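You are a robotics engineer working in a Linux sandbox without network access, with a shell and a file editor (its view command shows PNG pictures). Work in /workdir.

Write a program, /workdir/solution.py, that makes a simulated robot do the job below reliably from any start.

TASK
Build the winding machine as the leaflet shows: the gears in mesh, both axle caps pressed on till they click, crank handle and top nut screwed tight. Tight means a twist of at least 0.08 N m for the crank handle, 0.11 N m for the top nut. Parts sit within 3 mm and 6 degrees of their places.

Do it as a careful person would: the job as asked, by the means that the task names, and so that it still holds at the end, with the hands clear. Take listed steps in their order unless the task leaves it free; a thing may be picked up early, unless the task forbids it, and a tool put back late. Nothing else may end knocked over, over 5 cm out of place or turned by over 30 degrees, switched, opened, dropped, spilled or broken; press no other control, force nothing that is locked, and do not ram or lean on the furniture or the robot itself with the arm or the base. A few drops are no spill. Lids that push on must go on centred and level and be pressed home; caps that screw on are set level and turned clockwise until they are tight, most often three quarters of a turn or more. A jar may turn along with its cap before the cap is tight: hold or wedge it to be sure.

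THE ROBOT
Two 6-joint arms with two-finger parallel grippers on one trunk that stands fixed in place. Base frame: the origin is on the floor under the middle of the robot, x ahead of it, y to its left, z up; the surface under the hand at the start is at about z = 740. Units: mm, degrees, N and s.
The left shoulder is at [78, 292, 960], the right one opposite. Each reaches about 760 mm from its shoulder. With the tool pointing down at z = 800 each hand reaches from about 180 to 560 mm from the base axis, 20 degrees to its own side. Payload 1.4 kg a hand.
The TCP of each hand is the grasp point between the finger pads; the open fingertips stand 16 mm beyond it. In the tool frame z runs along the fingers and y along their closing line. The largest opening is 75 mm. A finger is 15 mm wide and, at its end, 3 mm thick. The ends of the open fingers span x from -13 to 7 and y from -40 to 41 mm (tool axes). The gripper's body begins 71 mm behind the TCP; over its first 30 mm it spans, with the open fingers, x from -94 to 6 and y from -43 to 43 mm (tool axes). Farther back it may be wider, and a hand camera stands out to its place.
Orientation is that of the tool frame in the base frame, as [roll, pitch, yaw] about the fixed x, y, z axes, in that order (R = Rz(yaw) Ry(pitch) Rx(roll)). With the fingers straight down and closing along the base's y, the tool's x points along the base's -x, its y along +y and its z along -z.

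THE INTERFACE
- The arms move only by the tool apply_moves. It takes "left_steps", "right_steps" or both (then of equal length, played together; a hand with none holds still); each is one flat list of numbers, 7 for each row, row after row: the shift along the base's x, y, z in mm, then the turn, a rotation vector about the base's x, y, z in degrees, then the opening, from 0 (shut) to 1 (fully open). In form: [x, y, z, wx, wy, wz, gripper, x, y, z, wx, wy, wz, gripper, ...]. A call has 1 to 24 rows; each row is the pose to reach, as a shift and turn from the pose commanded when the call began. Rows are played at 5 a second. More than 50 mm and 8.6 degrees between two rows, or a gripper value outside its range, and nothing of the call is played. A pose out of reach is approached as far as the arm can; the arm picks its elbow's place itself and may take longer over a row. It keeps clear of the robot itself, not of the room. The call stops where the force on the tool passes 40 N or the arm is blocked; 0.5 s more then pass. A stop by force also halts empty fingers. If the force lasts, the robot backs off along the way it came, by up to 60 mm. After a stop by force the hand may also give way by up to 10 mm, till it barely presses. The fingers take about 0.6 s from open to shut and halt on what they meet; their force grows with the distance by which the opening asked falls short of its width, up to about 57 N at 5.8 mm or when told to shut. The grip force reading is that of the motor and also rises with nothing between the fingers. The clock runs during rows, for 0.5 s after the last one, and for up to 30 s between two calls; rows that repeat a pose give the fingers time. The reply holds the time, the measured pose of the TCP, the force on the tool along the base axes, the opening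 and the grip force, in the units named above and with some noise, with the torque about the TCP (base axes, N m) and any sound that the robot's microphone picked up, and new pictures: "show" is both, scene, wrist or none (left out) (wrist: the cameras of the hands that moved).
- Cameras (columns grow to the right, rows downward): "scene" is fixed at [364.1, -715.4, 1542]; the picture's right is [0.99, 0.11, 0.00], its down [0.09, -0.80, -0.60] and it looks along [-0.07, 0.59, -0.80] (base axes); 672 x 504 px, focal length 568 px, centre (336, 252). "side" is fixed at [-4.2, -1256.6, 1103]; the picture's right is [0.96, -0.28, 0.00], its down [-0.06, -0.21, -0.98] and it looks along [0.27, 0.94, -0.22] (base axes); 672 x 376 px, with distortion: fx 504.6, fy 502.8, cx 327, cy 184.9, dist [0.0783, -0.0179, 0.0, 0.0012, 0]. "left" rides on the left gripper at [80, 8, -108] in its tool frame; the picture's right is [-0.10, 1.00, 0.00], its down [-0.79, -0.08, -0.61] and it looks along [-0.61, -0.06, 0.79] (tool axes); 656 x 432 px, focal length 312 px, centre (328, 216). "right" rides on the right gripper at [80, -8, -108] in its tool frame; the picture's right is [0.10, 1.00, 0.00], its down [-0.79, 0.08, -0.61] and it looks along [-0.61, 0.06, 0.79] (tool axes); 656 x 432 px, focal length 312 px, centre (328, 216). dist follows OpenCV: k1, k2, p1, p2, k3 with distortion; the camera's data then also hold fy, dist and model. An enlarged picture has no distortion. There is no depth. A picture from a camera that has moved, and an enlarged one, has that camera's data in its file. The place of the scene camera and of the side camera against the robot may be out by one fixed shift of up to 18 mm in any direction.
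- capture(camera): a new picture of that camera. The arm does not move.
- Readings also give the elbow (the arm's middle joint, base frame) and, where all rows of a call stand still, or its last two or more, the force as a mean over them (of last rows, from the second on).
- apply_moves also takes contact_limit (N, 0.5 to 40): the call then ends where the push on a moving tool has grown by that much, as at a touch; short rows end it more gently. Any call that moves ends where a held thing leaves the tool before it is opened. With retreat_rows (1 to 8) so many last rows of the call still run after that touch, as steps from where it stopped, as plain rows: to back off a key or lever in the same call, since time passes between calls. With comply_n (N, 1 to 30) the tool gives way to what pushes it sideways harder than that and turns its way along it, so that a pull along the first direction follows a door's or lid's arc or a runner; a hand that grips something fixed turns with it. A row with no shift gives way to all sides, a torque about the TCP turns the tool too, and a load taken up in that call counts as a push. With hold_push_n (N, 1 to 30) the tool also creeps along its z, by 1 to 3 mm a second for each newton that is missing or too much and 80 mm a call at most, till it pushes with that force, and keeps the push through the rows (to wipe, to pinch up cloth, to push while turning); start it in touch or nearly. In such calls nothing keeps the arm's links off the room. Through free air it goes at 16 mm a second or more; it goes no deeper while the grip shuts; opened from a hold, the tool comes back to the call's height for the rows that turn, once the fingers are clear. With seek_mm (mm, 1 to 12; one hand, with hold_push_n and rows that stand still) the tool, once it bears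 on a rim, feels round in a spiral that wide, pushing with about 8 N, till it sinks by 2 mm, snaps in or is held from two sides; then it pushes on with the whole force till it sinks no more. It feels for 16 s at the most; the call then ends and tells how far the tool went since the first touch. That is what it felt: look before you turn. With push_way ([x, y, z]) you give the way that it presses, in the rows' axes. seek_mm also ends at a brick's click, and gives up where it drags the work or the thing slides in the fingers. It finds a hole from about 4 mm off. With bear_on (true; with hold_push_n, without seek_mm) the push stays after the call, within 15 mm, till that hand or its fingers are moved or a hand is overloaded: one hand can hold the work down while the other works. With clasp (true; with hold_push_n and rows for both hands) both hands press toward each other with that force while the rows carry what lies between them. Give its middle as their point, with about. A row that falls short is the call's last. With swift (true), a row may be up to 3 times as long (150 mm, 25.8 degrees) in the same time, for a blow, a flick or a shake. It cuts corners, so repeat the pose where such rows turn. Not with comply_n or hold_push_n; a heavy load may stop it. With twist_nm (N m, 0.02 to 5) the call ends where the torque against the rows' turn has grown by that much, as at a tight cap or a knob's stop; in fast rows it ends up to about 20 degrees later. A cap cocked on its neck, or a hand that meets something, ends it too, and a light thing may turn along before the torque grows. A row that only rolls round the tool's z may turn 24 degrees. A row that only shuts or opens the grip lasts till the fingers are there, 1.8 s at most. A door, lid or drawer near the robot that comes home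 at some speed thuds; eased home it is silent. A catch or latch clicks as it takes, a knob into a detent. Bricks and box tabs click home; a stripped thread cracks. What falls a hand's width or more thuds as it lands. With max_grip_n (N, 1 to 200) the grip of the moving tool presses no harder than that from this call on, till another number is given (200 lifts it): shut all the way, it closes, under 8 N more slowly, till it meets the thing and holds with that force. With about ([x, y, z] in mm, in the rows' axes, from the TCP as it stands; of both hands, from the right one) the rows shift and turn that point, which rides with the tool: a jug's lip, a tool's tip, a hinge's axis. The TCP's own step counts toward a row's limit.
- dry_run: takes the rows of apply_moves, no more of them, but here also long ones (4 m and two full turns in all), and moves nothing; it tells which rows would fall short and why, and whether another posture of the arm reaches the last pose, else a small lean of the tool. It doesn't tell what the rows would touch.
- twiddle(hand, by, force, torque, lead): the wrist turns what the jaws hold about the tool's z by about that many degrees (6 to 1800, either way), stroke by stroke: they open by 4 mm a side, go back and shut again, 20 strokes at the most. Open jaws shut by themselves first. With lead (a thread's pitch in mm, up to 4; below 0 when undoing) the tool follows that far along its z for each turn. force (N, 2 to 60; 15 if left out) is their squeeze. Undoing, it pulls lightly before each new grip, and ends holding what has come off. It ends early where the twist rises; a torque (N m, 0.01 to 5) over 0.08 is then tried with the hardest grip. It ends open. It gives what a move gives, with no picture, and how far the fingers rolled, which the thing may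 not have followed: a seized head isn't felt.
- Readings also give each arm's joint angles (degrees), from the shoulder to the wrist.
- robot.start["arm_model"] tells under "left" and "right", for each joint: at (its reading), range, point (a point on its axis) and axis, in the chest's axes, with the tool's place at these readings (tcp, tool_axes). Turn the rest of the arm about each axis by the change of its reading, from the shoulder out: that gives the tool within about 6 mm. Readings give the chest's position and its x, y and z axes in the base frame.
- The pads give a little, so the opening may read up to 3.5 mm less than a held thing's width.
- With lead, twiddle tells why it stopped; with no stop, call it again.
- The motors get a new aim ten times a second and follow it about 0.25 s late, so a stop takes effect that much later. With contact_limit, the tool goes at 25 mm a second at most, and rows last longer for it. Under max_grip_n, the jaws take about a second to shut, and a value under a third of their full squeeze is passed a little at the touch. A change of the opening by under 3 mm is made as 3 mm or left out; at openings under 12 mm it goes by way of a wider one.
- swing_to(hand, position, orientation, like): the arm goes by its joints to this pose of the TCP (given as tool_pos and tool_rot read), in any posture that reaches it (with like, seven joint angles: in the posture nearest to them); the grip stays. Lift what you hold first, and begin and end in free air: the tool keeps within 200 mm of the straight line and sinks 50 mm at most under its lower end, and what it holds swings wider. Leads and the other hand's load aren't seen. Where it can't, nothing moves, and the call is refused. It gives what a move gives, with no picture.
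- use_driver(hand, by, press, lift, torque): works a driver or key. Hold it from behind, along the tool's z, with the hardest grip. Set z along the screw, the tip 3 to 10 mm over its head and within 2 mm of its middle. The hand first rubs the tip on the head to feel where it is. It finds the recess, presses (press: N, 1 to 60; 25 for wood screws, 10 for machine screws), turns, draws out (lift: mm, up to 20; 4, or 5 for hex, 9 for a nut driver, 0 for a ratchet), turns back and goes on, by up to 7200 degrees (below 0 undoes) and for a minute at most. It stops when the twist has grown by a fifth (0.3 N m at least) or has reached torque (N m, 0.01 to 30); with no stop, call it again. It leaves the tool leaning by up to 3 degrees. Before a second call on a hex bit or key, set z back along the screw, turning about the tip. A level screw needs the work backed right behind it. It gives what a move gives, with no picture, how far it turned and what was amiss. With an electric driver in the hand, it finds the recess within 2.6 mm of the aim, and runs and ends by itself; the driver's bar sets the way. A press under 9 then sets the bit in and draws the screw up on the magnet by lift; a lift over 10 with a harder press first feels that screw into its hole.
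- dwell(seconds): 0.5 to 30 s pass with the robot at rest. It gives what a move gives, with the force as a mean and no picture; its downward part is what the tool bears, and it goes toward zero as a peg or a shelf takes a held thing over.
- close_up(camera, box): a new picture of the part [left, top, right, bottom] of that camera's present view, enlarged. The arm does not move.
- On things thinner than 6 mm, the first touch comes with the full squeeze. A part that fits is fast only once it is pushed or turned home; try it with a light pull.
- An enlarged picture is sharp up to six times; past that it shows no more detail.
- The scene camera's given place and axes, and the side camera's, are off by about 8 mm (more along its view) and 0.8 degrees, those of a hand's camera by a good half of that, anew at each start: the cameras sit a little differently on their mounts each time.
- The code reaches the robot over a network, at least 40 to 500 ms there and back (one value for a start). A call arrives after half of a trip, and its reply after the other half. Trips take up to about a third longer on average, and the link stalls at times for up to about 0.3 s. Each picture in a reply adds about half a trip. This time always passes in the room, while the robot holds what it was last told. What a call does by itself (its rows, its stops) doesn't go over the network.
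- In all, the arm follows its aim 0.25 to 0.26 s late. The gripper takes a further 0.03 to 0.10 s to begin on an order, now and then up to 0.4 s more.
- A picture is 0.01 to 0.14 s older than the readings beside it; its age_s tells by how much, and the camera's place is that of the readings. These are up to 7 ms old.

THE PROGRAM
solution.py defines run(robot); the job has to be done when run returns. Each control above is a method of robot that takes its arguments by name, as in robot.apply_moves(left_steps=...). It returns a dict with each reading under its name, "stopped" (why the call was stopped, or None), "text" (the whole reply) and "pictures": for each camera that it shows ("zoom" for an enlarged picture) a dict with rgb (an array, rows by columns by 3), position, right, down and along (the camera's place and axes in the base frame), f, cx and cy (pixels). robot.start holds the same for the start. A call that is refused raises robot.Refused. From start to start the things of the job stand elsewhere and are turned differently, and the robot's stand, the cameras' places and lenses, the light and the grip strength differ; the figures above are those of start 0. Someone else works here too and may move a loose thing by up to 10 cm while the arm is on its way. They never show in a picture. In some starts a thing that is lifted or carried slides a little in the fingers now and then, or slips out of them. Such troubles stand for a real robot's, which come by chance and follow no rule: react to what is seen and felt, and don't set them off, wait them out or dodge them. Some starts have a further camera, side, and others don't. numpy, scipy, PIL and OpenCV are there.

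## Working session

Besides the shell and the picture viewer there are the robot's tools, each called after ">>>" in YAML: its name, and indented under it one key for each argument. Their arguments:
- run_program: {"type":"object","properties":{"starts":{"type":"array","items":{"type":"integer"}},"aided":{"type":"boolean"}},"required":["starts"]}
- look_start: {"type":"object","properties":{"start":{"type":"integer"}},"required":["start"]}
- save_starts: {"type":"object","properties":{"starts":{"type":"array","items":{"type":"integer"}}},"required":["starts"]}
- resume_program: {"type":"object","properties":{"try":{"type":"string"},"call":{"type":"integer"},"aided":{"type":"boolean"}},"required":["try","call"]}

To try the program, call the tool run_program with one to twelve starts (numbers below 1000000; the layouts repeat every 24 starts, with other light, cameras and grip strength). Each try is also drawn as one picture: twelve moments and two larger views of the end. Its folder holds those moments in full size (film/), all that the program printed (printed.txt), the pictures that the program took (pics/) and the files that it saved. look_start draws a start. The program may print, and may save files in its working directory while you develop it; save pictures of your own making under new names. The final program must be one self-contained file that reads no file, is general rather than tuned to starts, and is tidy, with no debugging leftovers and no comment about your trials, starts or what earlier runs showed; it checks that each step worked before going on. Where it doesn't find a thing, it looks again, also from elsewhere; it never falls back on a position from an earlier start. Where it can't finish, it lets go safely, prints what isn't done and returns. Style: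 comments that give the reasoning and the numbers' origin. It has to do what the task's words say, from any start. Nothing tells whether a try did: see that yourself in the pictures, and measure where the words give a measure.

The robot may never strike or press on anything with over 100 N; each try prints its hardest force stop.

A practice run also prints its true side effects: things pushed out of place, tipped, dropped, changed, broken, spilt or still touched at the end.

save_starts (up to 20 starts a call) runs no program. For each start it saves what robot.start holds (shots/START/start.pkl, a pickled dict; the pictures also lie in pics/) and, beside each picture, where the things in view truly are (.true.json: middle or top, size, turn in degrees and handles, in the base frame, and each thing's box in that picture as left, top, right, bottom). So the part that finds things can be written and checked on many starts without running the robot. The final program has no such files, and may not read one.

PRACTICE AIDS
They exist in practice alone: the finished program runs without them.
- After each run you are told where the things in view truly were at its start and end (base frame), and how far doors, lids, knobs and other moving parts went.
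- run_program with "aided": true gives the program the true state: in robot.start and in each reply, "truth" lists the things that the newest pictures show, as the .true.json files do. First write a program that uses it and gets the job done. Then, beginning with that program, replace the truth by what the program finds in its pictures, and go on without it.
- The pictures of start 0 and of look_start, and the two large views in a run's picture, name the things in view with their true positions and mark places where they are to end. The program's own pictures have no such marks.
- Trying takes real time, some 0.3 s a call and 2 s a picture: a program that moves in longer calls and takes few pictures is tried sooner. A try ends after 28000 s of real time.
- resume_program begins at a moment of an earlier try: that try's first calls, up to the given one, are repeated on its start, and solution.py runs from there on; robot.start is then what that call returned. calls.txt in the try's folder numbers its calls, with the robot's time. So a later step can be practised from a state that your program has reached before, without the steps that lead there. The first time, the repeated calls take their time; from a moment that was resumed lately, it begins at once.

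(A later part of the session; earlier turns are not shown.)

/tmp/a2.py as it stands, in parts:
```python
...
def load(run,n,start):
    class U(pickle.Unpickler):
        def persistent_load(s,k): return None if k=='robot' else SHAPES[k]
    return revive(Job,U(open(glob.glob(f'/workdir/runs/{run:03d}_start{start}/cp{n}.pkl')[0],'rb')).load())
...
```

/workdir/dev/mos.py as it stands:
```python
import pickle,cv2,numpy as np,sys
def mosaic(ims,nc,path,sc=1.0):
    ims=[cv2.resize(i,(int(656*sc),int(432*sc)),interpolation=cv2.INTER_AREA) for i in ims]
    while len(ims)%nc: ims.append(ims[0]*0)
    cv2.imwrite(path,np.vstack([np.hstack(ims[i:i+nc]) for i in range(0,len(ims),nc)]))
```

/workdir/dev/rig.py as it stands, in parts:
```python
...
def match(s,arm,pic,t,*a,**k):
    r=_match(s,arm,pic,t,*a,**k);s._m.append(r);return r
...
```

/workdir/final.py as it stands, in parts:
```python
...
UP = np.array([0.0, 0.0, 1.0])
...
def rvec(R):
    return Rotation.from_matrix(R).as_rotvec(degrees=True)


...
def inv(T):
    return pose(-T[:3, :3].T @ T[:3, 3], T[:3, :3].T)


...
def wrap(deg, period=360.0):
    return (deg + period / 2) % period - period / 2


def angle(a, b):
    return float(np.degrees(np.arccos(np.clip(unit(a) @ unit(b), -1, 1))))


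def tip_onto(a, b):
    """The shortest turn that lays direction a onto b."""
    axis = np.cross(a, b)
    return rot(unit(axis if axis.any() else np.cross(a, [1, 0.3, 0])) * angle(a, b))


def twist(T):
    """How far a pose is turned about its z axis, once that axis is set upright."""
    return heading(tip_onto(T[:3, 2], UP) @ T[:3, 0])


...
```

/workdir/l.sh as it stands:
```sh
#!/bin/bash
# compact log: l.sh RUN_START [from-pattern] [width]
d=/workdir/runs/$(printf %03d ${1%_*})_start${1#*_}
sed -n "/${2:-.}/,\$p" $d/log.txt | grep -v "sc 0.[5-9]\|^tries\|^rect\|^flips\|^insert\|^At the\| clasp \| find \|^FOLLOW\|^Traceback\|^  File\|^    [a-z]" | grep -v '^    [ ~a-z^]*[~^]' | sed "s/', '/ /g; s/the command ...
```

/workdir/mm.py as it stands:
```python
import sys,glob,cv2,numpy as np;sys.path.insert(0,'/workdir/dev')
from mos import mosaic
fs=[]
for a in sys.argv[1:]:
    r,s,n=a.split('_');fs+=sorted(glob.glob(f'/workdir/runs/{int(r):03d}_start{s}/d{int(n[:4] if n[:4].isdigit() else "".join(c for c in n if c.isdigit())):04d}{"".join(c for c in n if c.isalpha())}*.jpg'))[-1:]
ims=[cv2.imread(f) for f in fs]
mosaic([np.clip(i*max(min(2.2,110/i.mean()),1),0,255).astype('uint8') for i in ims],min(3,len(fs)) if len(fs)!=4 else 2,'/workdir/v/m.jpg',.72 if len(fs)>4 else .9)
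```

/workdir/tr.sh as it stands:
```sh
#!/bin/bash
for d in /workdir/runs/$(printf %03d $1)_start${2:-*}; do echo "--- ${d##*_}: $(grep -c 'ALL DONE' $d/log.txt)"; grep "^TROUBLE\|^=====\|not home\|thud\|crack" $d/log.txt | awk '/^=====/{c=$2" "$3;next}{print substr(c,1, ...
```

```bash
cd /workdir; python3 - <<'E'
import glob,re,collections,numpy as np
S=collections.defaultdict(list);F=collections.Counter()
for f in glob.glob('/workdir/runs/04[4-9]*/log.txt')+glob.glob('/workdir/runs/05*/log.txt'):
    for a in open(f):
        m=re.match(r' +\d+ [lr] (.{8}) f\d+ sc ([\d. ]+) d',a)
        if m:
            S[m[1]].append(max(map(float,m[2].split())))
            if 'FAILED' in a: F[m[1]]+=1
for k,v in S.items(): print(k,len(v),np.percentile(v,[1,5,25,50,90]).round(2),F[k])
E
./l.sh 52_65 "===== winding core" | grep -v "^push\|^turned\|^nutyaw\|^wind\|^rel" | head -120 | cut -c1-150
```

```text
fingers  80 [0.84 0.86 0.89 0.91 0.94] 0
base     5419 [0.17 0.5  0.74 0.8  0.89] 176
ht board 40 [0.62 0.63 0.68 0.7  0.77] 0
ft board 40 [0.66 0.67 0.68 0.72 0.77] 0
top nut  1416 [0.54 0.61 0.66 0.7  0.78] 8
rn plate 689 [0.46 0.54 0.61 0.64 0.75] 0
rn guide 648 [0.   0.   0.8  0.86 0.94] 60
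ing core 1150 [0.46 0.55 0.6  0.63 0.72] 6
irst cap 573 [0.13 0.47 0.79 0.87 0.94] 22
cond cap 482 [0.42 0.71 0.84 0.89 0.95] 5
ler gear 704 [0.58 0.65 0.72 0.76 0.83] 4
k handle 1530 [0.5  0.66 0.73 0.78 0.86] 0
dle gear 1948 [0.   0.   0.67 0.74 0.8 ] 329
rge gear 1016 [0.61 0.71 0.75 0.8  0.84] 6
===== winding core
 522 take left winding core 33.0 -> 1.00
recess [0.61 0.61 0.53 0.53 0.54 0.52 0.53 0.61 0.61]
 535 bring left 88.0 -> 
 554 lower left 59.2 90.0 2.5 0.0 -> 57.64
 554 enter left 71.2 12.0 90.0 -> 
 558 lower left 50.0 90.0 3.0 0.0 -> 50.20
 562 lower left 40.0 90.0 3.0 0.0 -> 40.40
   566 l dle gear f742 sc 0.47 d [-0.1 -0.1 -0.1 -0.  -0.1 -0.1] 0.1s
   570 l dle gear f725 sc 0.42 d [0. 0. 0. 0. 0. 0.] FAILED
TROUBLE 570 the left arm is far off its aim ['build:125 put_core:117 enter:221 trim:234']
rose 5.201317280653711
recess [0.6  0.6  0.6  0.54 0.53 0.5  0.51 0.53 0.54]
 596 bring left 88.0 -> 
   599 l dle gear f800 sc 0.41 d [0. 0. 0. 0. 0. 0.] FAILED
 614 lower left 59.2 90.0 2.5 0.0 -> 56.50
 614 enter left 71.2 12.0 90.0 -> 
 618 lower left 50.0 90.0 3.0 0.0 -> 46.99
 622 lower left 40.0 90.0 3.0 0.0 -> 39.78
TROUBLE 630 the left arm is far off its aim ['build:125 put_core:117 enter:221 trim:234']
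rose 4.5388280982548395
rose 9.305976257575708
spots [1.2] [322.45  66.98 795.04]
 652 set_down left -> 
 683 take right winding core 33.0 -> 1.00
recess [0.6  0.59 0.59 0.54 0.53 0.5  0.5  0.53 0.54]
 694 bring right 88.0 -> 
 710 lower right 59.2 90.0 2.5 0.0 -> 59.72
 710 enter right 71.2 12.0 90.0 -> 
 714 lower right 50.0 90.0 3.0 0.0 -> 50.04
   718 r dle gear f730 sc 0.48 d [-0.1 -0.   0.1 -0.   0.   0.2] 0.1s
 718 lower right 40.0 90.0 3.0 0.0 -> 40.72
   722 r dle gear f734 sc 0.00 d [0. 0. 0. 0. 0. 0.] FAILED
   725 l dle gear f951 sc 0.27 d [0. 0. 0. 0. 0. 0.] FAILED
   726 r dle gear f746 sc 0.00 d [0. 0. 0. 0. 0. 0.] FAILED
   735 l dle gear f1026 sc 0.00 d [0. 0. 0. 0. 0. 0.] FAILED
   736 r dle gear f730 sc 0.00 d [0. 0. 0. 0. 0. 0.] FAILED
 736 lower right 5.4 90.0 2.5 0.0 -> 5.79
 736 enter right 11.4 6.0 90.0 -> 
   739 l dle gear f1052 sc 0.00 d [0. 0. 0. 0. 0. 0.] FAILED
   740 r dle gear f740 sc 0.00 d [0. 0. 0. 0. 0. 0.] FAILED
 740 lower right 0.0 90.0 -> 2.96
 745 leave right 45.0 -> 0.45
   TRUE winding core: in base [-46.04  -0.39] foot 59.0 top 119.0 yaw 31.0 tilt 0 base [324.0, -83.0] -178.0 0
== checkpoint 745  t=1397 real=2678 cpu=226
===== top nut
   752 l top nut  f1489 sc 0.00 0.06 d [0. 0. 0. 0. 0. 0.] FAILED
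TROUBLE 752 the top nut is not where it was ['build:125 obtain:229 take:105 see:85 __init__:20']
   770 l top nut  f1495 sc 0.00 0.06 d [0. 0. 0. 0. 0. 0.] FAILED
TROUBLE 770 the top nut is not where it was ['build:125 obtain:229 take:105 see:85 __init__:20']
   787 l top nut  f1502 sc 0.00 0.06 d [0. 0. 0. 0. 0. 0.] FAILED
TROUBLE 787 the top nut is not where it was ['build:125 obtain:229 take:105 see:85 __init__:20']
   804 l top nut  f1484 sc 0.00 0.05 d [0. 0. 0. 0. 0. 0.] FAILED
TROUBLE 804 the top nut is not where it was ['build:125 obtain:229 take:105 see:85 __init__:20']
   821 l top nut  f1490 sc 0.00 0.06 d [0. 0. 0. 0. 0. 0.] FAILED
TROUBLE 821 the top nut is not where it was ['build:125 obtain:229 take:105 see:85 __init__:20']
   838 l top nut  f1494 sc 0.00 0.07 d [0. 0. 0. 0. 0. 0.] FAILED
TROUBLE 838 the top nut is not where it was ['build:125 obtain:229 take:105 see:85 __init__:20']
   855 l top nut  f1516 sc 0.47 0.25 d [-1.8 -0.2 -0.5  0.1  0.1 -0.5] 0.2s
   858 l top nut  f1516 sc 0.46 0.00 d [ 1.5  0.7  0.1 -0.1  0.2  0. ] 0.2s
   868 l top nut  f1435 sc 0.28 0.40 d [0. 0. 0. 0. 0. 0.] FAILED
TROUBLE 868 the top nut is not where it was ['build:125 obtain:229 take:120 see:85 __init__:20']
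 885 bring left 40.0 -> 
 902 ease left 10.5 -> 
rose 0.5955378427219102
 913 leave left 35.0 -> 7.60
stroke right 160 0.00011459665254114654
   TRUE top nut: in base [-46.04   0.41] foot 120.0 top 137.0 yaw 64.0 tilt 0 base [324.0, -81.0] -177.0 0
== checkpoint 1027  t=2061 real=3981 cpu=312
===== crank handle
   1096 r k handle f722 sc 0.35 0.70 d [ 0.  -4.6 -0.5  0.1  0.3 -0.9] 0.2s
 1096 take right crank handle 16.7 -> 1.00
spots [1.6] [368.87  76.78 759.36]
 1108 set_down right -> 
 1129 take right crank handle 17.8 -> 1.00
 1152 hand_over right 20.6 -> 
 1157 bring left 40.0 -> 
TROUBLE 1209 the crank handle does not go on ['build:125 put_handle:241 start_thread:211 ease:252']
 1233 bring left 40.0 -> 
TROUBLE 1290 the crank handle does not go on ['build:125 put_handle:241 start_thread:211 ease:252']
rose 7.249330083547761
spots [3.2] [391.44 205.18 781.13]
 1316 set_down left -> 
 1354 take right crank handle 20.6 -> 1.00
 1361 bring right 40.0 -> 
 1405 ease right 8.0 -> 
rose 1.4716633144134903
   1410 l base     f1045 sc 0.45 -0.02 d [ 0.1 -0.  -0.1  0.   0.1 -0. ] 0.5s
   1410 l rge gear f1045 sc 0.39 d [0. 0. 0. 0. 0. 0.] FAILED
   1414 l base     f1328 sc 0.00 -0.03 -0.02 d [0. 0. 0. 0. 0. 0.] FAILED
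 1417 leave right 35.0 -> 4.80
stroke left 160 0.00011459665254114654
stroke right 160 0.00011459347208369784
   1580 r base     f704 sc 0.07 0.06 0.10 d [0. 0. 0. 0. 0. 0.] FAILED
stroke right 160 0.00011459347208369784
   1590 r k handle f1398 sc 0.33 0.85 d [ 1.4  3.   2.8  0.6 -0.1  0.1] 0.3s
   1601 r base     f560 sc 0.07 0.07 0.08 d [0. 0. 0. 0. 0. 0.] FAILED
   1604 r base     f542 sc 0.03 0.05 0.06 d [0. 0. 0. 0. 0. 0.] FAILED
   1607 r base     f530 sc 0.01 0.45 0.43 d [-3.6 -0.7 -0.6  0.1  0.3 -0.5] 1.0s
   TRUE crank handle: in base [110.13  12.35] foot 5.0 top 65.0 yaw -9.0 tilt 0 base [325.0, -85.0] -176.0 0
== checkpoint 1610  t=3162 real=6456 cpu=420
===== yarn guide
 1628 take left yarn guide 14.0 -> 1.00
 1635 bring left 35.0 -> 
 1655 lower left 7.0 180.0 2.5 0.0 -> 6.96
 1655 enter left 15.0 8.0 180.0 -> 
 1659 lower left -1.0 180.0 -> 0.15
 1659 ease left 12.5 180.0 -> 
 1664 leave left 50.0 -> 0.38
   TRUE yarn guide: in base [-120.41   -1.6 ] foot -14.0 top 95.0 yaw 1.0 tilt 0 base [325.0, -85.0] -176.0 0
== checkpoint 1664  t=3255 real=6603 cpu=428
ALL DONE
```

```bash
cd /workdir; python3 mm.py 52_65_749 52_65_752 52_65_770 52_65_855 52_65_858 52_65_868; sed -n '/===== top nut/,/ 885 bring/p' runs/052_start65/log.txt | cut -c1-120 | head -24
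```

```text
===== top nut
   748 l top nut  f1868 sc 0.73 d [ 0.5 -3.1 -2.5  0.6  0.6  0.5] 0.2s
 748 find top nut -> 
   752 l top nut  f1489 sc 0.00 0.06 d [0. 0. 0. 0. 0. 0.] FAILED
TROUBLE 752 the top nut is not where it was ['build:125', 'obtain:229', 'take:105', 'see:85', '__init__:20']
At the top nut: the top nut is not where it was.
rect base 0.64441776 [328. -72.] 0.0
flips [(0.2, -0.09), (0.74, 0.83)]
   763 r base     f512 sc 0.85 d [-0.1  0.  -0.4 -0.1  0.   0. ] 0.6s
   766 l top nut  f1868 sc 0.73 d [-0.3 -0.3  0.  -0.4 -0.   0.1] 0.2s
 766 find top nut -> 
   770 l top nut  f1495 sc 0.00 0.06 d [0. 0. 0. 0. 0. 0.] FAILED
TROUBLE 770 the top nut is not where it was ['build:125', 'obtain:229', 'take:105', 'see:85', '__init__:20']
At the top nut: the top nut is not where it was.
rect base 0.65824324 [368. -72.] 0.0
flips [(0.21, -0.09), (0.24, -0.01), (0.22, -0.06), (0.71, 0.66), (0.21, -0.08), (0.32, 0.13), (0.64, 0.59), (0.73, 0.75
   780 r base     f475 sc 0.87 d [ 0.   0.1 -0.3 -0.1  0.  -0. ] 0.7s
   783 l top nut  f1870 sc 0.75 d [-0.  -0.1  0.2  0.2  0.   0. ] 0.2s
 783 find top nut -> 
   787 l top nut  f1502 sc 0.00 0.06 d [0. 0. 0. 0. 0. 0.] FAILED
TROUBLE 787 the top nut is not where it was ['build:125', 'obtain:229', 'take:105', 'see:85', '__init__:20']
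At the top nut: the top nut is not where it was.
rect base 0.6402693 [328. -72.] 0.0
flips [(0.2, -0.09), (0.74, 0.81)]
```

View /workdir/v/m.jpg

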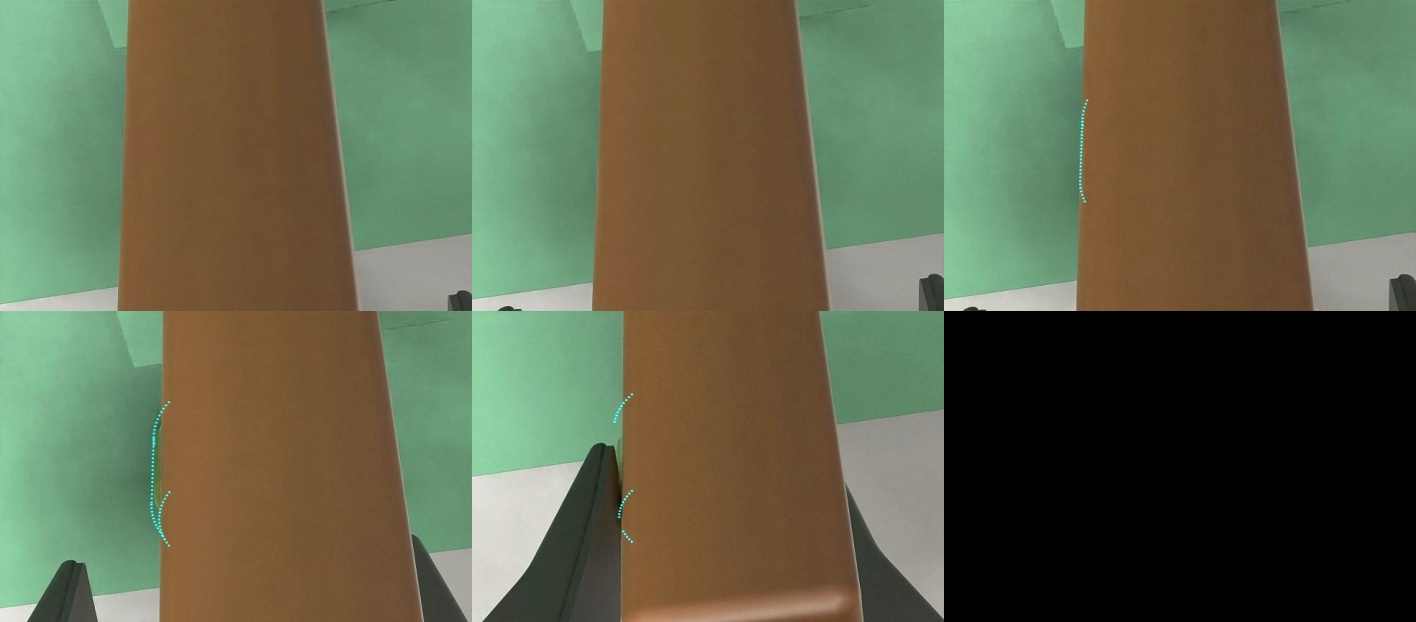

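```bash
cd /workdir; sed -n '/^ 554 enter/,/TROUBLE 570/p;/^ 614 enter/,/TROUBLE 630/p' runs/052_start65/log.txt | cut -c1-110; python3 - <<'E'
import pickle,sys;sys.path.insert(0,'dev')
from rig import *
L=pickle.load(open('runs/052_start65/log.pkl','rb'))
for e in L:
    if e['name']=='winding core' and (554<e['n']<572 or 614<e['n']<632):
        A=e['all'];T=inv(A['spindle gear'])@e['W'];tool_=e['cam']@e['tool']
        print(e['n'],e['hand'],T[:3,3],'tilt',rvec(tip_onto(UP,T[:3,2]))[:2],'yaw',round(wrap(twist(T),90),1),'tool lean',round(angle(tool_[:3,2],-UP),1),'q',e['q'])
E
```

```text
 554 enter left 71.2 12.0 90.0 -> 
   556 l ing core f746 sc 0.65 0.65 d [ 0.6  0.2 -0.3  0.5 -0.1 -3. ] 0.3s
   557 r base     f762 sc 0.83 d [-0.1 -0.  -0.1 -0.   0.1 -0. ] 0.3s
   557 r dle gear f762 sc 0.71 d [-0.  -0.   0.  -0.1 -0.  -0.1] 0.2s
   557 r ing core f762 sc 0.69 0.75 d [-0.3  0.5 -0.9 -2.4 -0.9  0.1] 0.2s
   558 l base     f779 sc 0.69 d [-1.7  0.  -0.1 -0.1 -0.2 -0.1] 0.3s
   558 l dle gear f779 sc 0.63 d [-0.  -0.   0.3 -0.  -0.2  0. ] 0.1s
 558 lower left 50.0 90.0 3.0 0.0 -> 50.20
   560 l ing core f746 sc 0.64 0.64 d [ 0.5  0.1 -0.3  0.5  0.  -2.6] 0.3s
   561 r base     f810 sc 0.83 d [-0.1 -0.  -0.  -0.   0.1 -0. ] 0.2s
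   561 r dle gear f810 sc 0.73 d [-0.  -0.   0.  -0.1  0.3 -0. ] 0.1s
   561 r ing core f810 sc 0.68 0.75 d [-0.4  0.4 -1.1 -2.5 -0.9  0. ] 0.2s
   562 l base     f756 sc 0.62 d [-0.7 -0.1 -0.  -0.  -0.1 -0. ] 0.2s
   562 l dle gear f756 sc 0.57 d [ 0.1 -0.   0.1  0.  -0.3 -0. ] 0.1s
 562 lower left 40.0 90.0 3.0 0.0 -> 40.40
   564 l ing core f748 sc 0.65 0.65 d [ 0.5  0.1 -0.3  0.5 -3.2 -1.3] 0.4s
   565 r base     f864 sc 0.82 d [-0. -0. -0. -0.  0. -0.] 0.2s
   565 r dle gear f864 sc 0.71 d [-0.  -0.   0.  -0.1  0.1 -0.1] 0.1s
   565 r ing core f864 sc 0.62 0.71 d [-0.6  1.4 -0.3 -2.6 -0.9 -0.1] 0.2s
   566 l base     f742 sc 0.54 0.54 d [-0.3 -0.6 -0.2  0.1 -0.1 -0. ] 0.7s
   566 l dle gear f742 sc 0.47 d [-0.1 -0.1 -0.1 -0.  -0.1 -0.1] 0.1s
   568 l ing core f747 sc 0.67 0.66 d [ 0.4 -0.6  0.1  0.7 -4.8 -0.7] 0.4s
   569 r base     f888 sc 0.81 d [ 0. -0. -0. -0.  0. -0.] 0.2s
   569 r dle gear f888 sc 0.73 d [-0.  -0.   0.  -0.1  0.1 -0.1] 0.1s
   569 r ing core f888 sc 0.62 0.68 d [ 0.4  0.  -0.8 -2.6 -0.9  0.1] 0.2s
   570 l base     f725 sc 0.64 d [ 0.5 -0.3  0.1  0.   0.   0.1] 0.1s
   570 l dle gear f725 sc 0.42 d [0. 0. 0. 0. 0. 0.] FAILED
TROUBLE 570 the left arm is far off its aim ['build:125', 'put_core:117', 'enter:221', 'trim:234']
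 614 enter left 71.2 12.0 90.0 -> 
   616 l ing core f744 sc 0.65 0.65 d [ 0.5  0.1 -0.3  0.3 -0.1 -2.6] 0.4s
   617 r base     f774 sc 0.83 d [-0.  -0.   0.  -0.   0.1 -0. ] 0.2s
   617 r dle gear f774 sc 0.75 d [-0.  -0.   0.  -0.  -0.2 -0. ] 0.1s
   617 r ing core f774 sc 0.68 0.74 d [-0.5  0.4 -1.  -2.5 -0.9  0.1] 0.3s
   618 l base     f762 sc 0.70 d [-1.3 -0.  -0.2 -0.  -0.2 -0. ] 0.3s
   618 l dle gear f762 sc 0.62 d [ 0.  -0.   0.2  0.   0.2 -0.2] 0.1s
 618 lower left 50.0 90.0 3.0 0.0 -> 46.99
   620 l ing core f745 sc 0.65 0.65 d [ 0.5  0.1 -0.3  0.2 -0.1 -2.7] 0.4s
   621 r base     f811 sc 0.82 d [-0.  -0.  -0.  -0.   0.1 -0. ] 0.2s
   621 r dle gear f811 sc 0.74 d [-0.   0.   0.1 -0.  -0.2 -0.1] 0.2s
   621 r ing core f811 sc 0.67 0.73 d [ 0.3  0.5 -1.5 -2.8 -1.   0.2] 0.3s
   622 l base     f748 sc 0.64 d [-0.6  0.1  0.2 -0.  -0.1 -0. ] 0.2s
   622 l dle gear f748 sc 0.61 d [ 0.  -0.   0.1  0.   0.  -0.1] 0.1s
 622 lower left 40.0 90.0 3.0 0.0 -> 39.78
   624 l ing core f745 sc 0.64 0.63 d [ 0.5  0.  -0.2  0.5 -1.8 -2.2] 0.4s
   625 r base     f852 sc 0.83 d [-0.1 -0.   0.  -0.   0.  -0. ] 0.2s
   625 r dle gear f852 sc 0.74 d [-0.1  0.   0.1 -0.  -0.  -0.1] 0.1s
   625 r ing core f852 sc 0.60 0.71 d [-0.4  1.1 -0.5 -3.1 -1.  -0. ] 0.2s
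   626 l base     f731 sc 0.55 0.55 d [ 0.3 -0.7 -0.1  0.1  0.   0. ] 0.7s
   626 l dle gear f731 sc 0.52 d [-0.  -0.1  0.2  0.   0.1 -0.2] 0.1s
   628 l ing core f745 sc 0.60 0.63 d [ 0.4 -0.4  0.   1.2 -9.4  0.8] 0.4s
   629 r base     f856 sc 0.82 d [-0. -0.  0. -0.  0. -0.] 0.2s
   629 r dle gear f856 sc 0.71 d [-0.1  0.   0.  -0.  -0.1 -0.1] 0.1s
   629 r ing core f856 sc 0.62 0.71 d [ 0.   0.8 -0.5 -3.2 -1.2  0.6] 0.2s
   630 l base     f725 sc 0.60 d [ 0.3 -0.4  0.   0.  -0.   0. ] 0.1s
   630 l dle gear f725 sc 0.52 d [ 0.  -0.1  0.1  0.  -0.  -0.1] 0.1s
TROUBLE 630 the left arm is far off its aim ['build:125', 'put_core:117', 'enter:221', 'trim:234']
556 left [ -2.02  -0.59 106.48] tilt [-1.34  2.65] yaw 1.0 tool lean 28.1 q [ 52.53  32.83  74.85  47.19 102.89  39.57]
557 right [ -1.45  -0.5  106.99] tilt [0.09 0.76] yaw 0.3 tool lean 49.9 q [ -0.95 -29.82 134.68  41.66  46.12 -49.89]
560 left [-0.74 -0.05 96.5 ] tilt [-1.    2.11] yaw 0.8 tool lean 28.6 q [ 52.82  32.83  77.25  44.42 103.32  38.61]
561 right [-0.22 -0.04 96.92] tilt [0.39 0.03] yaw -0.3 tool lean 49.9 q [ -0.96 -29.83 134.67  41.66  46.11 -49.9 ]
564 left [-1.77 -0.21 87.25] tilt [-0.91  2.05] yaw -2.9 tool lean 28.9 q [ 52.95  32.73  79.55  41.8  103.21  38.15]
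565 right [-0.32 -0.04 88.62] tilt [ 0.47 -0.1 ] yaw -3.6 tool lean 49.9 q [ -0.96 -29.84 134.67  41.66  46.1  -49.9 ]
568 left [ 0.83 -0.2  82.81] tilt [-1.19  1.04] yaw -4.8 tool lean 30.2 q [ 53.48  32.74  80.96  40.44 105.52  40.8 ]
569 right [ 1.3   0.54 82.81] tilt [ 0.33 -1.05] yaw -5.5 tool lean 49.9 q [ -0.95 -29.84 134.67  41.64  46.1  -49.88]
616 left [ -1.43   0.21 103.3 ] tilt [-1.02  1.94] yaw 0.8 tool lean 29.8 q [ 53.17  31.66  77.81  44.34 104.3   39.39]
617 right [ -0.87   0.08 103.77] tilt [ 0.37 -0.12] yaw 0.2 tool lean 49.7 q [ -1.03 -29.54 134.5   41.74  46.25 -49.99]
620 left [-0.18 -0.33 95.83] tilt [-1.3   2.14] yaw 0.8 tool lean 29.8 q [ 52.88  31.64  79.58  42.23 103.72  38.89]
621 right [-0.27 -0.03 96.25] tilt [ 0.4  -0.06] yaw 0.1 tool lean 49.7 q [ -1.04 -29.55 134.5   41.74  46.24 -49.99]
624 left [-0.37 -0.41 88.48] tilt [-1.2   2.05] yaw -1.6 tool lean 30.2 q [ 52.83  31.51  81.59  39.75 103.5   37.88]
625 right [ 0.89  0.01 89.51] tilt [ 0.52 -0.59] yaw -2.2 tool lean 49.7 q [ -1.01 -29.52 134.47  41.69  46.25 -49.96]
628 left [-0.27 -1.01 88.03] tilt [-1.41  2.06] yaw -9.9 tool lean 31.2 q [ 52.98  30.83  83.21  38.18 104.28  39.49]
629 right [ 0.67  0.01 88.79] tilt [ 0.89 -0.35] yaw -10.6 tool lean 49.7 q [ -1.   -29.51 134.46  41.66  46.25 -49.94]
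```

```bash
cd /workdir; sed -n '/^ 1157 bring/,/TROUBLE 1209/p' runs/052_start65/log.txt | cut -c1-110 | head -48; python3 - <<'E'
import pickle,sys;sys.path.insert(0,'dev')
from rig import *
L=pickle.load(open('runs/052_start65/log.pkl','rb'))
for e in L:
    if e['name']=='crank handle' and (1157<e['n']<1210):
        A=e['all'];T=inv(A['large gear'])@e['W'];tool_=e['cam']@e['tool']
        print(e['n'],e['hand'],T[:3,3]-[38,0,0],'tilt',rvec(tip_onto(UP,T[:3,2]))[:2],'gear',round(twist(inv(A['base'])@A['large gear']),1),'tool lean',round(angle(tool_[:3,2],-UP),1))
E
python3 mm.py 52_65_1174 52_65_1175rge 52_65_1176rge 52_65_1208
```

```text
 1157 bring left 40.0 -> 
   1159 l k handle f1088 sc 0.75 0.76 d [ 0.  -0.  -0.   0.1 -0.   0.1] 0.3s
   1160 l base     f631 sc 0.95 d [-0.9  0.9  0.  -0.1 -0.1 -0.1] 0.1s
   1162 l k handle f1089 sc 0.77 0.77 d [ 0.  -0.  -0.   0.1  0.   0. ] 0.3s
   1163 l base     f611 sc 0.94 d [-0.1  0.2  0.  -0.   0.  -0. ] 0.2s
   1170 l k handle f1078 sc 0.75 0.75 d [ 0.  -0.1  0.   0.3  0.   0.2] 0.4s
   1171 l base     f609 sc 0.97 d [-0.7 -0.5 -0.2  0.1 -0.1  0. ] 0.3s
   1173 l k handle f1084 sc 0.76 0.76 d [ 0. -0.  0.  0. -0.  0.] 0.3s
   1174 l base     f608 sc 0.96 d [-0.   0.2  0.  -0.  -0.  -0. ] 0.2s
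   1181 l k handle f1074 sc 0.75 0.75 d [ 0.1 -0.  -0.   0.1  0.1  0.2] 0.4s
   1182 l base     f608 sc 0.97 d [ 0.3 -0.1  0.   0.   0.  -0. ] 0.3s
   1184 l k handle f1083 sc 0.77 0.77 d [ 0. -0.  0.  0.  0.  0.] 0.3s
   1185 l base     f608 sc 0.96 d [-0.1 -0.  -0.   0.  -0.  -0. ] 0.3s
   1194 l k handle f1074 sc 0.77 0.77 d [ 0.1 -0.  -0.   0.1  0.1  0.1] 0.4s
   1195 l base     f607 sc 0.96 d [-0.  -0.1 -0.   0.  -0.  -0. ] 0.2s
   1197 l k handle f1082 sc 0.77 0.77 d [ 0.  0. -0.  0.  0.  0.] 0.2s
   1198 l base     f610 sc 0.94 d [ 0.   0.2  0.1 -0.   0.  -0. ] 0.1s
   1208 l k handle f1073 sc 0.77 0.77 d [ 0.  -0.  -0.   0.1  0.1  0.1] 0.2s
   1209 l base     f609 sc 0.96 d [-0.1  0.1  0.  -0.  -0.   0. ] 0.2s
TROUBLE 1209 the crank handle does not go on ['build:125', 'put_handle:241', 'start_thread:211', 'ease:252']
1159 left [-0.1  -1.39 18.44] tilt [0.16 0.3 ] gear 110.0 tool lean 10.3
1162 left [ 1.64 -0.21 13.13] tilt [ 0.24 -0.22] gear 110.0 tool lean 10.9
1170 left [ 0.59 -0.53 11.14] tilt [0.39 0.4 ] gear 110.0 tool lean 10.7
1173 left [ 1.39  0.2  11.94] tilt [ 0.42 -0.18] gear 110.0 tool lean 11.3
1181 left [ 0.72  1.12 11.33] tilt [0.65 0.18] gear 110.0 tool lean 11.1
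1184 left [ 1.54  0.15 11.83] tilt [ 0.45 -0.32] gear 110.0 tool lean 11.5
1194 left [ 0.71  1.13 11.16] tilt [ 0.79 -0.01] gear 110.0 tool lean 11.3
1197 left [ 1.89  0.58 12.94] tilt [ 0.36 -0.53] gear 110.0 tool lean 11.7
1208 left [ 0.66  0.61 11.34] tilt [ 0.43 -0.06] gear 110.0 tool lean 11.3
```

```bash
cd /workdir; sed -n '/===== crank handle/,/===== yarn guide/p' runs/052_start50/log.txt | grep -v "^tries\|^rect\|^flips" | awk '/^wind/{if($2>1280)p=1} p' | cut -c1-110 | head -90
```

```text
wind 1300 0.004 0.7 0.0 0.08
rel -49.0
wind 1320 0.020 1.8 0.0 0.04
   961 r k handle f1062 sc 0.87 0.88 d [-0.9 -1.1  0.   0.2  0.6 -0.6] 0.2s
rel -68.0
wind 1340 0.004 0.1 0.0 0.11
rel -88.0
wind 1360 -0.001 1.1 0.0 0.08
rel -107.0
wind 1380 0.003 1.1 0.0 0.07
rel -124.0
wind 1400 0.008 1.8 0.0 0.12
rel -140.0
wind 1420 0.023 3.2 0.0 0.15
rel -142.0
   975 r base     f552 sc 0.48 0.47 0.78 d [ 0.6  0.4  0.8 -0.4  0.3 -0. ] 1.3s
wind 1440 0.050 7.7 0.0 0.25
stroke right 160 25.00000000024563
   982 r base     f705 sc 0.80 d [-0.7  0.3  0.1 -0.   0.  -0.2] 0.2s
   983 r k handle f1063 sc 0.72 0.76 d [-1.9  0.2  0.9  0.1 -0.4  0.2] 0.4s
   985 r k handle f997 sc 0.76 0.79 d [-0.6  0.4  0.4  0.1 -0.3  0.1] 0.2s
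   987 r k handle f899 sc 0.76 0.78 d [ 0.1 -0.5  0.7  0.1  0.   0.1] 0.3s
rel -141.0
wind 1460 0.038 9.8 0.0 0.2
rel -141.0
   993 r base     f582 sc 0.86 d [ 0.4 -0.1 -0.7  0.  -0.2  0.2] 0.2s
wind 1470 0.066 11.2 0.4 0.19
rel -142.0
   996 r base     f592 sc 0.67 0.26 d [ 0.1 -0.1 -0.5  0.  -0.1  0.1] 1.0s
wind 1480 0.064 14.5 0.7 0.2
rel -142.0
   999 r base     f597 sc 0.11 0.71 d [ 4.4 -0.4 -2.3  0.1 -1.9  0.8] 0.7s
wind 1490 0.067 13.1 8.2 0.21
stroke right 160 25.000000000245617
   1006 r base     f652 sc 0.91 d [ 0.2 -0.3  0.1 -0.  -0.   0.1] 0.3s
   1007 r k handle f1091 sc 0.13 0.77 d [-4.8  0.4  0.4  0.7 -0.   0.1] 0.4s
   1009 r k handle f1003 sc 0.81 0.81 d [-0.4 -0.4 -0.2  0.1 -0.1 -0. ] 0.3s
   1011 r k handle f896 sc 0.79 0.79 d [-0.2  0.3 -0.1  0.  -0.  -0. ] 0.3s
rel -142.0
   1015 r base     f611 sc 0.68 0.68 d [ 0.1 -0.   0.   0.   0.  -0. ] 1.0s
wind 1510 0.058 10.1 0.0 0.18
rel -141.0
   1018 r base     f627 sc 0.45 0.53 0.51 d [ 0.6 -0.7 -0.1  0.  -0.   0.2] 1.1s
wind 1520 0.065 13.4 0.1 0.25
rel -141.0
   1021 r base     f644 sc 0.09 0.09 0.19 d [0. 0. 0. 0. 0. 0.] FAILED
wind 1530 0.073 15.1 0.1 0.24
rel -141.0
   1024 r base     f679 sc 0.02 -0.01 -0.01 d [0. 0. 0. 0. 0. 0.] FAILED
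wind 1540 0.068 15.9 0.1 0.26
rel -142.0
   1027 r base     f698 sc 0.01 -0.02 -0.07 d [0. 0. 0. 0. 0. 0.] FAILED
wind 1550 0.073 16.5 0.1 0.25
rel -141.0
   1030 r base     f623 sc 0.00 0.21 0.02 d [0. 0. 0. 0. 0. 0.] FAILED
wind 1560 0.056 15.0 0.1 0.26
rel -142.0
   1033 r base     f649 sc 0.00 -0.01 -0.02 d [0. 0. 0. 0. 0. 0.] FAILED
wind 1570 0.057 14.6 0.1 0.26
rel -142.0
wind 1580 0.025 13.0 0.1 0.29
rel -141.0
wind 1600 0.028 14.6 0.1 0.3
rel -141.0
wind 1620 0.012 16.4 0.1 0.22
rel -141.0
wind 1640 0.015 17.0 0.1 0.24
rel -142.0
wind 1650 0.018 17.7 0.1 0.28
stroke right 60 15.000000000427592
   1050 r base     f618 sc 0.07 0.08 0.06 d [0. 0. 0. 0. 0. 0.] FAILED
   1051 r base     f358 sc 0.15 0.13 0.11 d [0. 0. 0. 0. 0. 0.] FAILED
TROUBLE 1051 the base is not where it was ['build:127', 'tighten_handle:330', 'surround:263', 'see_base:95', '
At the crank handle: the base is not where it was.
   1062 r base     f526 sc 0.81 d [-0.2  1.4 -0.2 -0.2  0.   0.1] 0.7s
   1064 r base     f480 sc 0.84 d [ 2.1 -0.4 -0.6 -0.   0.2  0. ] 0.3s
   1065 r k handle f1115 sc 0.87 d [-2.3 -1.6 -1.4  1.2 -0.  -0.2] 0.1s
   1066 r base     f1326 sc 0.96 d [-0.  -0.2  0.1  0.   0.   0. ] 0.3s
   1067 r k handle f1870 sc 0.84 d [ 0.8 -2.5 -1.8  1.1  0.2  0.2] 0.2s
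stroke right 160 15.000000000427692
   1070 r base     f589 sc 0.90 d [ 1.1  0.6  0.4 -0.   0.1  0. ] 0.3s
   1071 r k handle f1163 sc 0.76 0.77 d [-3.1 -2.8  0.8  0.4 -1.1  0.9] 0.5s
   1073 r k handle f1091 sc 0.77 0.77 d [ 0.1  0.8 -0.1  0.1 -0.5  0.4] 0.2s
   1075 r k handle f966 sc 0.80 0.80 d [ 0.1 -0.4 -0.7  0.1 -0.3  0.2] 0.2s
rel -142.0
   1079 r base     f503 sc 0.91 d [ 0.7  0.2  0.2 -0.   0.1 -0. ] 0.2s
wind 1670 0.059 9.1 0.1 0.11
rel -142.0
   1082 r base     f558 sc 0.28 0.21 0.26 d [0. 0. 0. 0. 0. 0.] FAILED
wind 1680 0.100 11.3 0.1 0.27
```

```bash
cd /workdir; N=6 W=170 ./tr.sh 52 54; N=6 W=170 ./tr.sh 52 40;  sed -n '/===== yarn guide/,$p' runs/052_start54/log.txt | grep -v "^tries\|^flips" | cut -c1-130 | head -40;  sed -n '/===== yarn plate/,/===== winding/p' runs/052_start54/log.txt | grep  "FOLLOW\|TROUBLE\|take\|bring\|spots" | cut -c1-330 | head
```

```text
--- start54: 1
second ca|399 the base is not where it was ['put_cap leave height see_base see']
yarn plat|442 the left arm fell 26 mm short ['build put_plate bring go travel
yarn plat|456 the yarn plate can't be brought to its place in this grasp ['build put_plate bring']
yarn guid|1208 the yarn guide can't be brought to its place in this grasp ['build put_guide bring']
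yarn guid|1260 the yarn guide can't be brought to its place in this grasp ['build put_guide bring']
--- start40: 1
top nut|567 the base is not where it was ['start_thread leave height see_base see']
===== yarn guide
   1151 l rn guide f1452 sc 0.87 d [ 0.2 -0.8 -0.2  0.1 -1.   0.7] 0.2s
 1151 find yarn guide -> 
   1155 l rn guide f673 sc 0.86 0.87 d [-1.  -1.3  1.5 -0.1 -0.1 -0.1] 0.3s
   1158 l rn guide f600 sc 0.85 0.88 d [-0.1 -0.5  0.6  0.  -0.1  0. ] 0.3s
   1160 l rn guide f522 sc 0.80 0.84 d [-0.4 -0.2  0.4  0.  -0.1 -0. ] 0.3s
 1163 clasp left yarn guide 14.0 -> 
   1166 l rn guide f512 sc 0.93 0.93 d [ 0.3 -0.5  0.3  0.4  0.4  0.4] 0.2s
 1166 take left yarn guide 14.0 -> 1.00
   1170 l rn guide f522 sc 0.95 0.96 d [-0.  -0.1  0.2  0.1 -0.  -0. ] 0.3s
   1171 l base     f454 sc 0.00 0.02 0.00 d [0. 0. 0. 0. 0. 0.] FAILED
rect base 0.53865045 [ 432. -132.] 64.0
   1179 r base     f536 sc 0.83 d [-0.3  0.9 -0.4 -0.2  0.1  0.1] 0.5s
   1185 l rn guide f524 sc 0.95 0.96 d [-0.  -0.   0.1  0.   0.  -0.1] 0.3s
   1186 l base     f452 sc 0.00 0.20 0.26 d [0. 0. 0. 0. 0. 0.] FAILED
rect base 0.540759 [ 440. -116.] 68.00000000000001
   1193 r base     f536 sc 0.77 d [ 0.   0.1 -0.3 -0.  -0.  -0. ] 0.5s
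   1199 l rn guide f525 sc 0.95 0.96 d [-0.  -0.   0.1  0.  -0.  -0.1] 0.3s
   1200 l base     f458 sc 0.00 0.01 0.00 d [0. 0. 0. 0. 0. 0.] FAILED
rect base 0.539652 [ 440. -116.] 68.00000000000001
   1207 r base     f537 sc 0.77 d [ 0.1  0.1 -0.3 -0.  -0.  -0. ] 0.7s
TROUBLE 1208 the yarn guide can't be brought to its place in this grasp ['build:125', 'put_guide:122', 'bring:261']
At the yarn guide: the yarn guide can't be brought to its place in this grasp.
   1214 l rn guide f525 sc 0.95 0.95 d [-0.  -0.  -0.  -0.1 -0.  -0. ] 0.3s
rect base 0.62739795 [ 436. -132.] 64.0
   1217 r base     f512 sc 0.85 d [-0.   0.1 -0.1 -0.  -0.   0. ] 0.8s
   1223 l rn guide f525 sc 0.95 0.96 d [-0. -0.  0.  0. -0. -0.] 0.3s
   1224 l base     f452 sc 0.00 0.01 0.00 d [0. 0. 0. 0. 0. 0.] FAILED
rect base 0.54591006 [ 432. -128.] 64.0
   1231 r base     f549 sc 0.87 d [-0.   0.3 -0.4 -0.1 -0.  -0. ] 0.8s
   1237 l rn guide f525 sc 0.95 0.96 d [-0. -0.  0. -0. -0. -0.] 0.2s
   1238 l base     f453 sc 0.00 0.00 0.00 d [0. 0. 0. 0. 0. 0.] FAILED
rect base 0.5402348 [ 432. -128.] 64.0
   1245 r base     f530 sc 0.83 d [-0.2  0.7 -0.4 -0.1  0.   0.1] 0.5s
   1251 l rn guide f525 sc 0.96 0.96 d [-0. -0.  0. -0. -0. -0.] 0.2s
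   1252 l base     f451 sc 0.00 0.01 0.00 d [0. 0. 0. 0. 0. 0.] FAILED
rect base 0.54475856 [ 432. -128.] 64.0
   1259 r base     f531 sc 0.82 d [-0.2  0.6 -0.3 -0.1  0.   0.1] 0.5s
TROUBLE 1260 the yarn guide can't be brought to its place in this grasp ['build:125', 'put_guide:122', 'bring:261']
At the yarn guide: the yarn guide can't be brought to its place in this grasp.
 439 take left yarn plate 38.7 -> 1.00
TROUBLE 442 the left arm fell 26 mm short ['build:125', 'put_plate:67', 'bring:249', 'go:37', 'travel:186', 'follow:165']
FOLLOW 442 the left arm fell 26 mm short from [37.18 51.3  30.08 59.27 90.11  0.12] to [53.86 51.43 42.98 45.63 87.38 -3.75] at [53.9  53.32 44.41 44.81 87.1  -4.07] [53.9, 53.3, 0.0, 44.4, 44.8, 87.1, -4.1] [ 412.94 -170.16  909.15] [-0.7, 0.1, -0.8]
TROUBLE 456 the yarn plate can't be brought to its place in this grasp ['build:125', 'put_plate:67', 'bring:261']
spots [1.5] [318.96   6.99 764.88]
 495 take right yarn plate 38.7 -> 0.00
 504 take right yarn plate 38.7 -> 0.00
 524 take right yarn plate 38.7 -> 1.00
 530 bring right 105.0 -> 
```

```bash
cd /workdir; python3 mm.py 52_54_1171 52_54_1186 52_54_1179 52_54_399; sed -n '/^FOLLOW 442/,/TROUBLE 456/p' runs/052_start54/log.txt | cut -c1-130;  sed -n '/TROUBLE 1260/,$p' runs/052_start54/log.txt | grep -v "^tries\|^flips" | cut -c1-110 | head -32 | tail -22
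```

```text
FOLLOW 442 the left arm fell 26 mm short from [37.18 51.3  30.08 59.27 90.11  0.12] to [53.86 51.43 42.98 45.63 87.38 -3.75] at [5
At the yarn plate: the left arm fell 26 mm short.
rose 3.7451173007472107
rose 7.682145618783579
   450 l rn plate f897 sc 0.31 0.57 d [-0.   0.1  0.3 -3.3  0.5 -0.2] 0.4s
rect base 0.6760559 [ 452. -124.] 59.99999999999999
flips [(0.77, 0.58), (0.27, 0.04), (0.27, 0.05), (0.27, 0.04), (0.77, 0.68), (0.29, 0.08)]
   455 r base     f542 sc 0.73 d [ 0.  -0.6 -0.3  0.   0.  -0. ] 0.7s
TROUBLE 456 the yarn plate can't be brought to its place in this grasp ['build:125', 'put_plate:67', 'bring:261']
   1285 l base     f561 sc 0.86 d [ 0.1 -0.5 -0.3  0.   0.  -0.1] 0.2s
   1287 l base     f557 sc 0.78 d [ 0.6  0.6  0.1 -0.1  0.1 -0. ] 0.3s
   1290 r rn guide f1484 sc 0.88 d [4.4 0.6 1.  0.1 0.2 0.7] 0.2s
 1290 find yarn guide -> 
   1294 r rn guide f1052 sc 0.80 0.83 d [-0.5  1.9  0.4 -0.2 -0.1 -0.1] 0.4s
   1297 r rn guide f998 sc 0.82 0.83 d [ 0.1  0.6  0.2 -0.  -0.  -0. ] 0.4s
   1299 r rn guide f886 sc 0.84 0.84 d [-0.1  0.4  0.  -0.1 -0.  -0. ] 0.3s
 1302 clasp right yarn guide 14.0 -> 
   1305 r rn guide f849 sc 0.85 0.85 d [ 0.1 -0.5 -0.4  0.  -0.2  0.3] 0.3s
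 1305 take right yarn guide 14.0 -> 1.00
   1310 r rn guide f878 sc 0.84 0.85 d [-0.   0.  -0.3 -0.1  0.1 -0.1] 0.2s
   1313 l base     f465 sc 0.75 0.76 d [-0.5  0.1  0.2 -0.1  0.1 -0.1] 0.8s
 1316 bring right 35.0 -> 
   1317 r rn guide f879 sc 0.84 0.84 d [-0.   0.  -0.2 -0.   0.  -0. ] 0.4s
   1318 l base     f693 sc 0.80 d [-0.2  0.   0.5 -0.   0.  -0. ] 0.2s
   1318 l rn guide f693 sc 0.85 0.91 d [ 0.2  0.8 -0.   0.2  0.8  0.1] 0.4s
   1319 r base     f647 sc 0.85 d [-0.7 -1.3  0.2  0.1  0.  -0.2] 0.3s
   1321 r rn guide f850 sc 0.84 0.54 d [-0.1  0.3 -0.1 -0.1 -0.5  0.3] 0.4s
   1322 l base     f730 sc 0.83 d [-0.   0.1  0.3 -0.   0.   0. ] 0.1s
   1322 l rn guide f730 sc 0.94 0.94 d [-0.3 -0.1  0.1 -0.  -0.  -0.1] 0.2s
   1323 r base     f629 sc 0.74 d [-0.   0.1  0.2 -0.   0.  -0. ] 0.1s
   1325 r rn guide f877 sc 0.80 0.80 d [-0.  0. -0. -0. -0. -0.] 0.3s
```

View /workdir/v/m.jpg

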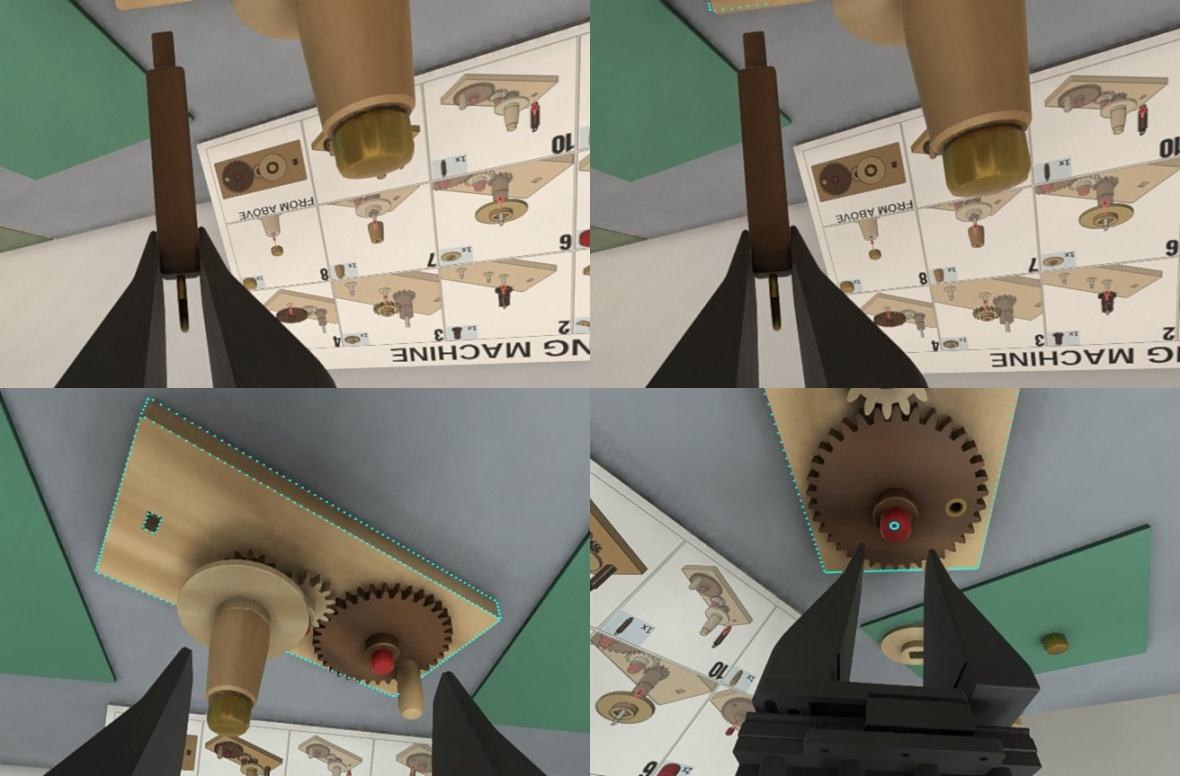

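```bash
cd /workdir; grep -B9 "TROUBLE 399" runs/052_start54/log.txt | cut -c1-120;  grep -B7 "TROUBLE 567" runs/052_start40/log.txt | cut -c1-120; python3 - <<'E'
import pickle,sys;sys.path.insert(0,'dev')
from rig import *
for s,n,p in ((54,399,'second cap'),(40,567,'top nut')):
  L=pickle.load(open(f'runs/052_start{s}/log.pkl','rb'))
  for e in L:
    if n-14<e['n']<n+22 and p in e['all']:
        A=e['all'];T=inv(A['base'])@A[p];print(e['n'],e['hand'],e['name'],T[:3,3],round(angle(T[:3,2],UP),1),round(e['score'],2))
E
python3 mm.py 52_40_566 52_40_567
```

```text
   386 r cond cap f1831 sc 0.92 0.92 d [-0.   0.   0.1 -0.1 -0.  -0. ] 0.3s
   387 r base     f551 sc 0.92 d [ 0.8  0.1  0.4 -0.   0.1  0.1] 0.2s
 387 ease right 8.5 -> 
push 10 [0.3, 0.1, 13.7] False
push 18 [0.4, 0.6, 21.9] False
   ## 394 heard: snap
push 24 [1.2, 1.3, 27.6] True
   398 r base     f603 sc 0.15 0.18 0.17 d [0. 0. 0. 0. 0. 0.] FAILED
   399 r base     f312 sc 0.19 0.19 0.17 d [0. 0. 0. 0. 0. 0.] FAILED
TROUBLE 399 the base is not where it was ['put_cap:159', 'leave:279', 'height:295', 'see_base:95', 'see:85', '__init__:2
rose 1.2546556880231492
   561 l top nut  f1630 sc 0.82 0.82 d [ 0.  -0.   0.1 -1.2  0.4  0.2] 0.4s
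   562 r base     f987 sc -0.03 0.46 d [ 1.9  2.  -0.1 -0.2 -1.3  1.5] 0.9s
   562 r top nut  f987 sc 0.74 0.80 d [-0.8 -1.   0.5  0.3 -0.1 -1.5] 0.2s
   563 l base     f705 sc 0.15 0.83 d [-1.3 -0.8 -3.7  0.3 -2.1  0.4] 1.0s
   566 r base     f1096 sc 0.38 0.36 0.04 d [0. 0. 0. 0. 0. 0.] FAILED
   567 r base     f876 sc 0.34 0.17 0.05 d [0. 0. 0. 0. 0. 0.] FAILED
TROUBLE 567 the base is not where it was ['start_thread:216', 'leave:279', 'height:295', 'see_base:95', 'see:85', '__ini
386 right second cap [74.89  0.71 50.08] 0.5 0.92
387 right base [74.6   0.02 50.2 ] 0.6 0.92
398 right base [74.69  0.44 41.06] 0.7 0.18
399 right base [74.69  0.44 41.06] 0.7 0.19
409 right base [74.69  0.44 41.05] 0.7 0.73
411 right base [74.69  0.43 41.08] 0.7 0.74
412 right second cap [72.11  1.1  49.91] 0.2 0.84
413 right base [71.89  0.94 49.76] 0.2 0.82
414 right second cap [74.89  0.15 46.43] 0.1 0.85
416 right base [74.89  0.12 46.49] 0.1 0.86
417 right spindle gear [74.89  0.13 46.5 ] 0.1 0.72
420 left yarn plate [74.89  0.13 46.5 ] 0.1 0.72
555 left top nut [-45.67  -0.44 147.23] 0.2 0.81
556 right base [-45.74  -0.37 147.21] 0.2 0.82
556 right top nut [-46.1   -0.1  146.92] 0.2 0.75
557 left base [-45.94  -0.23 146.9 ] 0.3 0.82
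561 left top nut [-46.07   6.15 146.09] 0.6 0.82
562 right base [-46.1    6.02 146.08] 0.6 0.46
562 right top nut [-45.56   5.07 145.21] 1.3 0.8
563 left base [-46.4    0.59 144.96] 1.8 0.83
566 right base [-46.69   1.31 144.4 ] 1.8 0.38
567 right base [-46.69   1.31 144.4 ] 1.8 0.34
579 right base [-46.69   1.31 144.4 ] 1.8 0.75
581 right base [-46.69   1.31 144.4 ] 1.8 0.75
582 right top nut [-42.63  -0.53 142.06] 0.3 0.63
583 right base [-42.64  -0.57 142.07] 0.3 0.74
584 right top nut [-45.84  -0.17 145.35] 0.3 0.62
587 right base [-45.85  -0.29 145.45] 0.1 0.82
588 right top nut [-46.18  -0.3  145.83] 0.2 0.66
```

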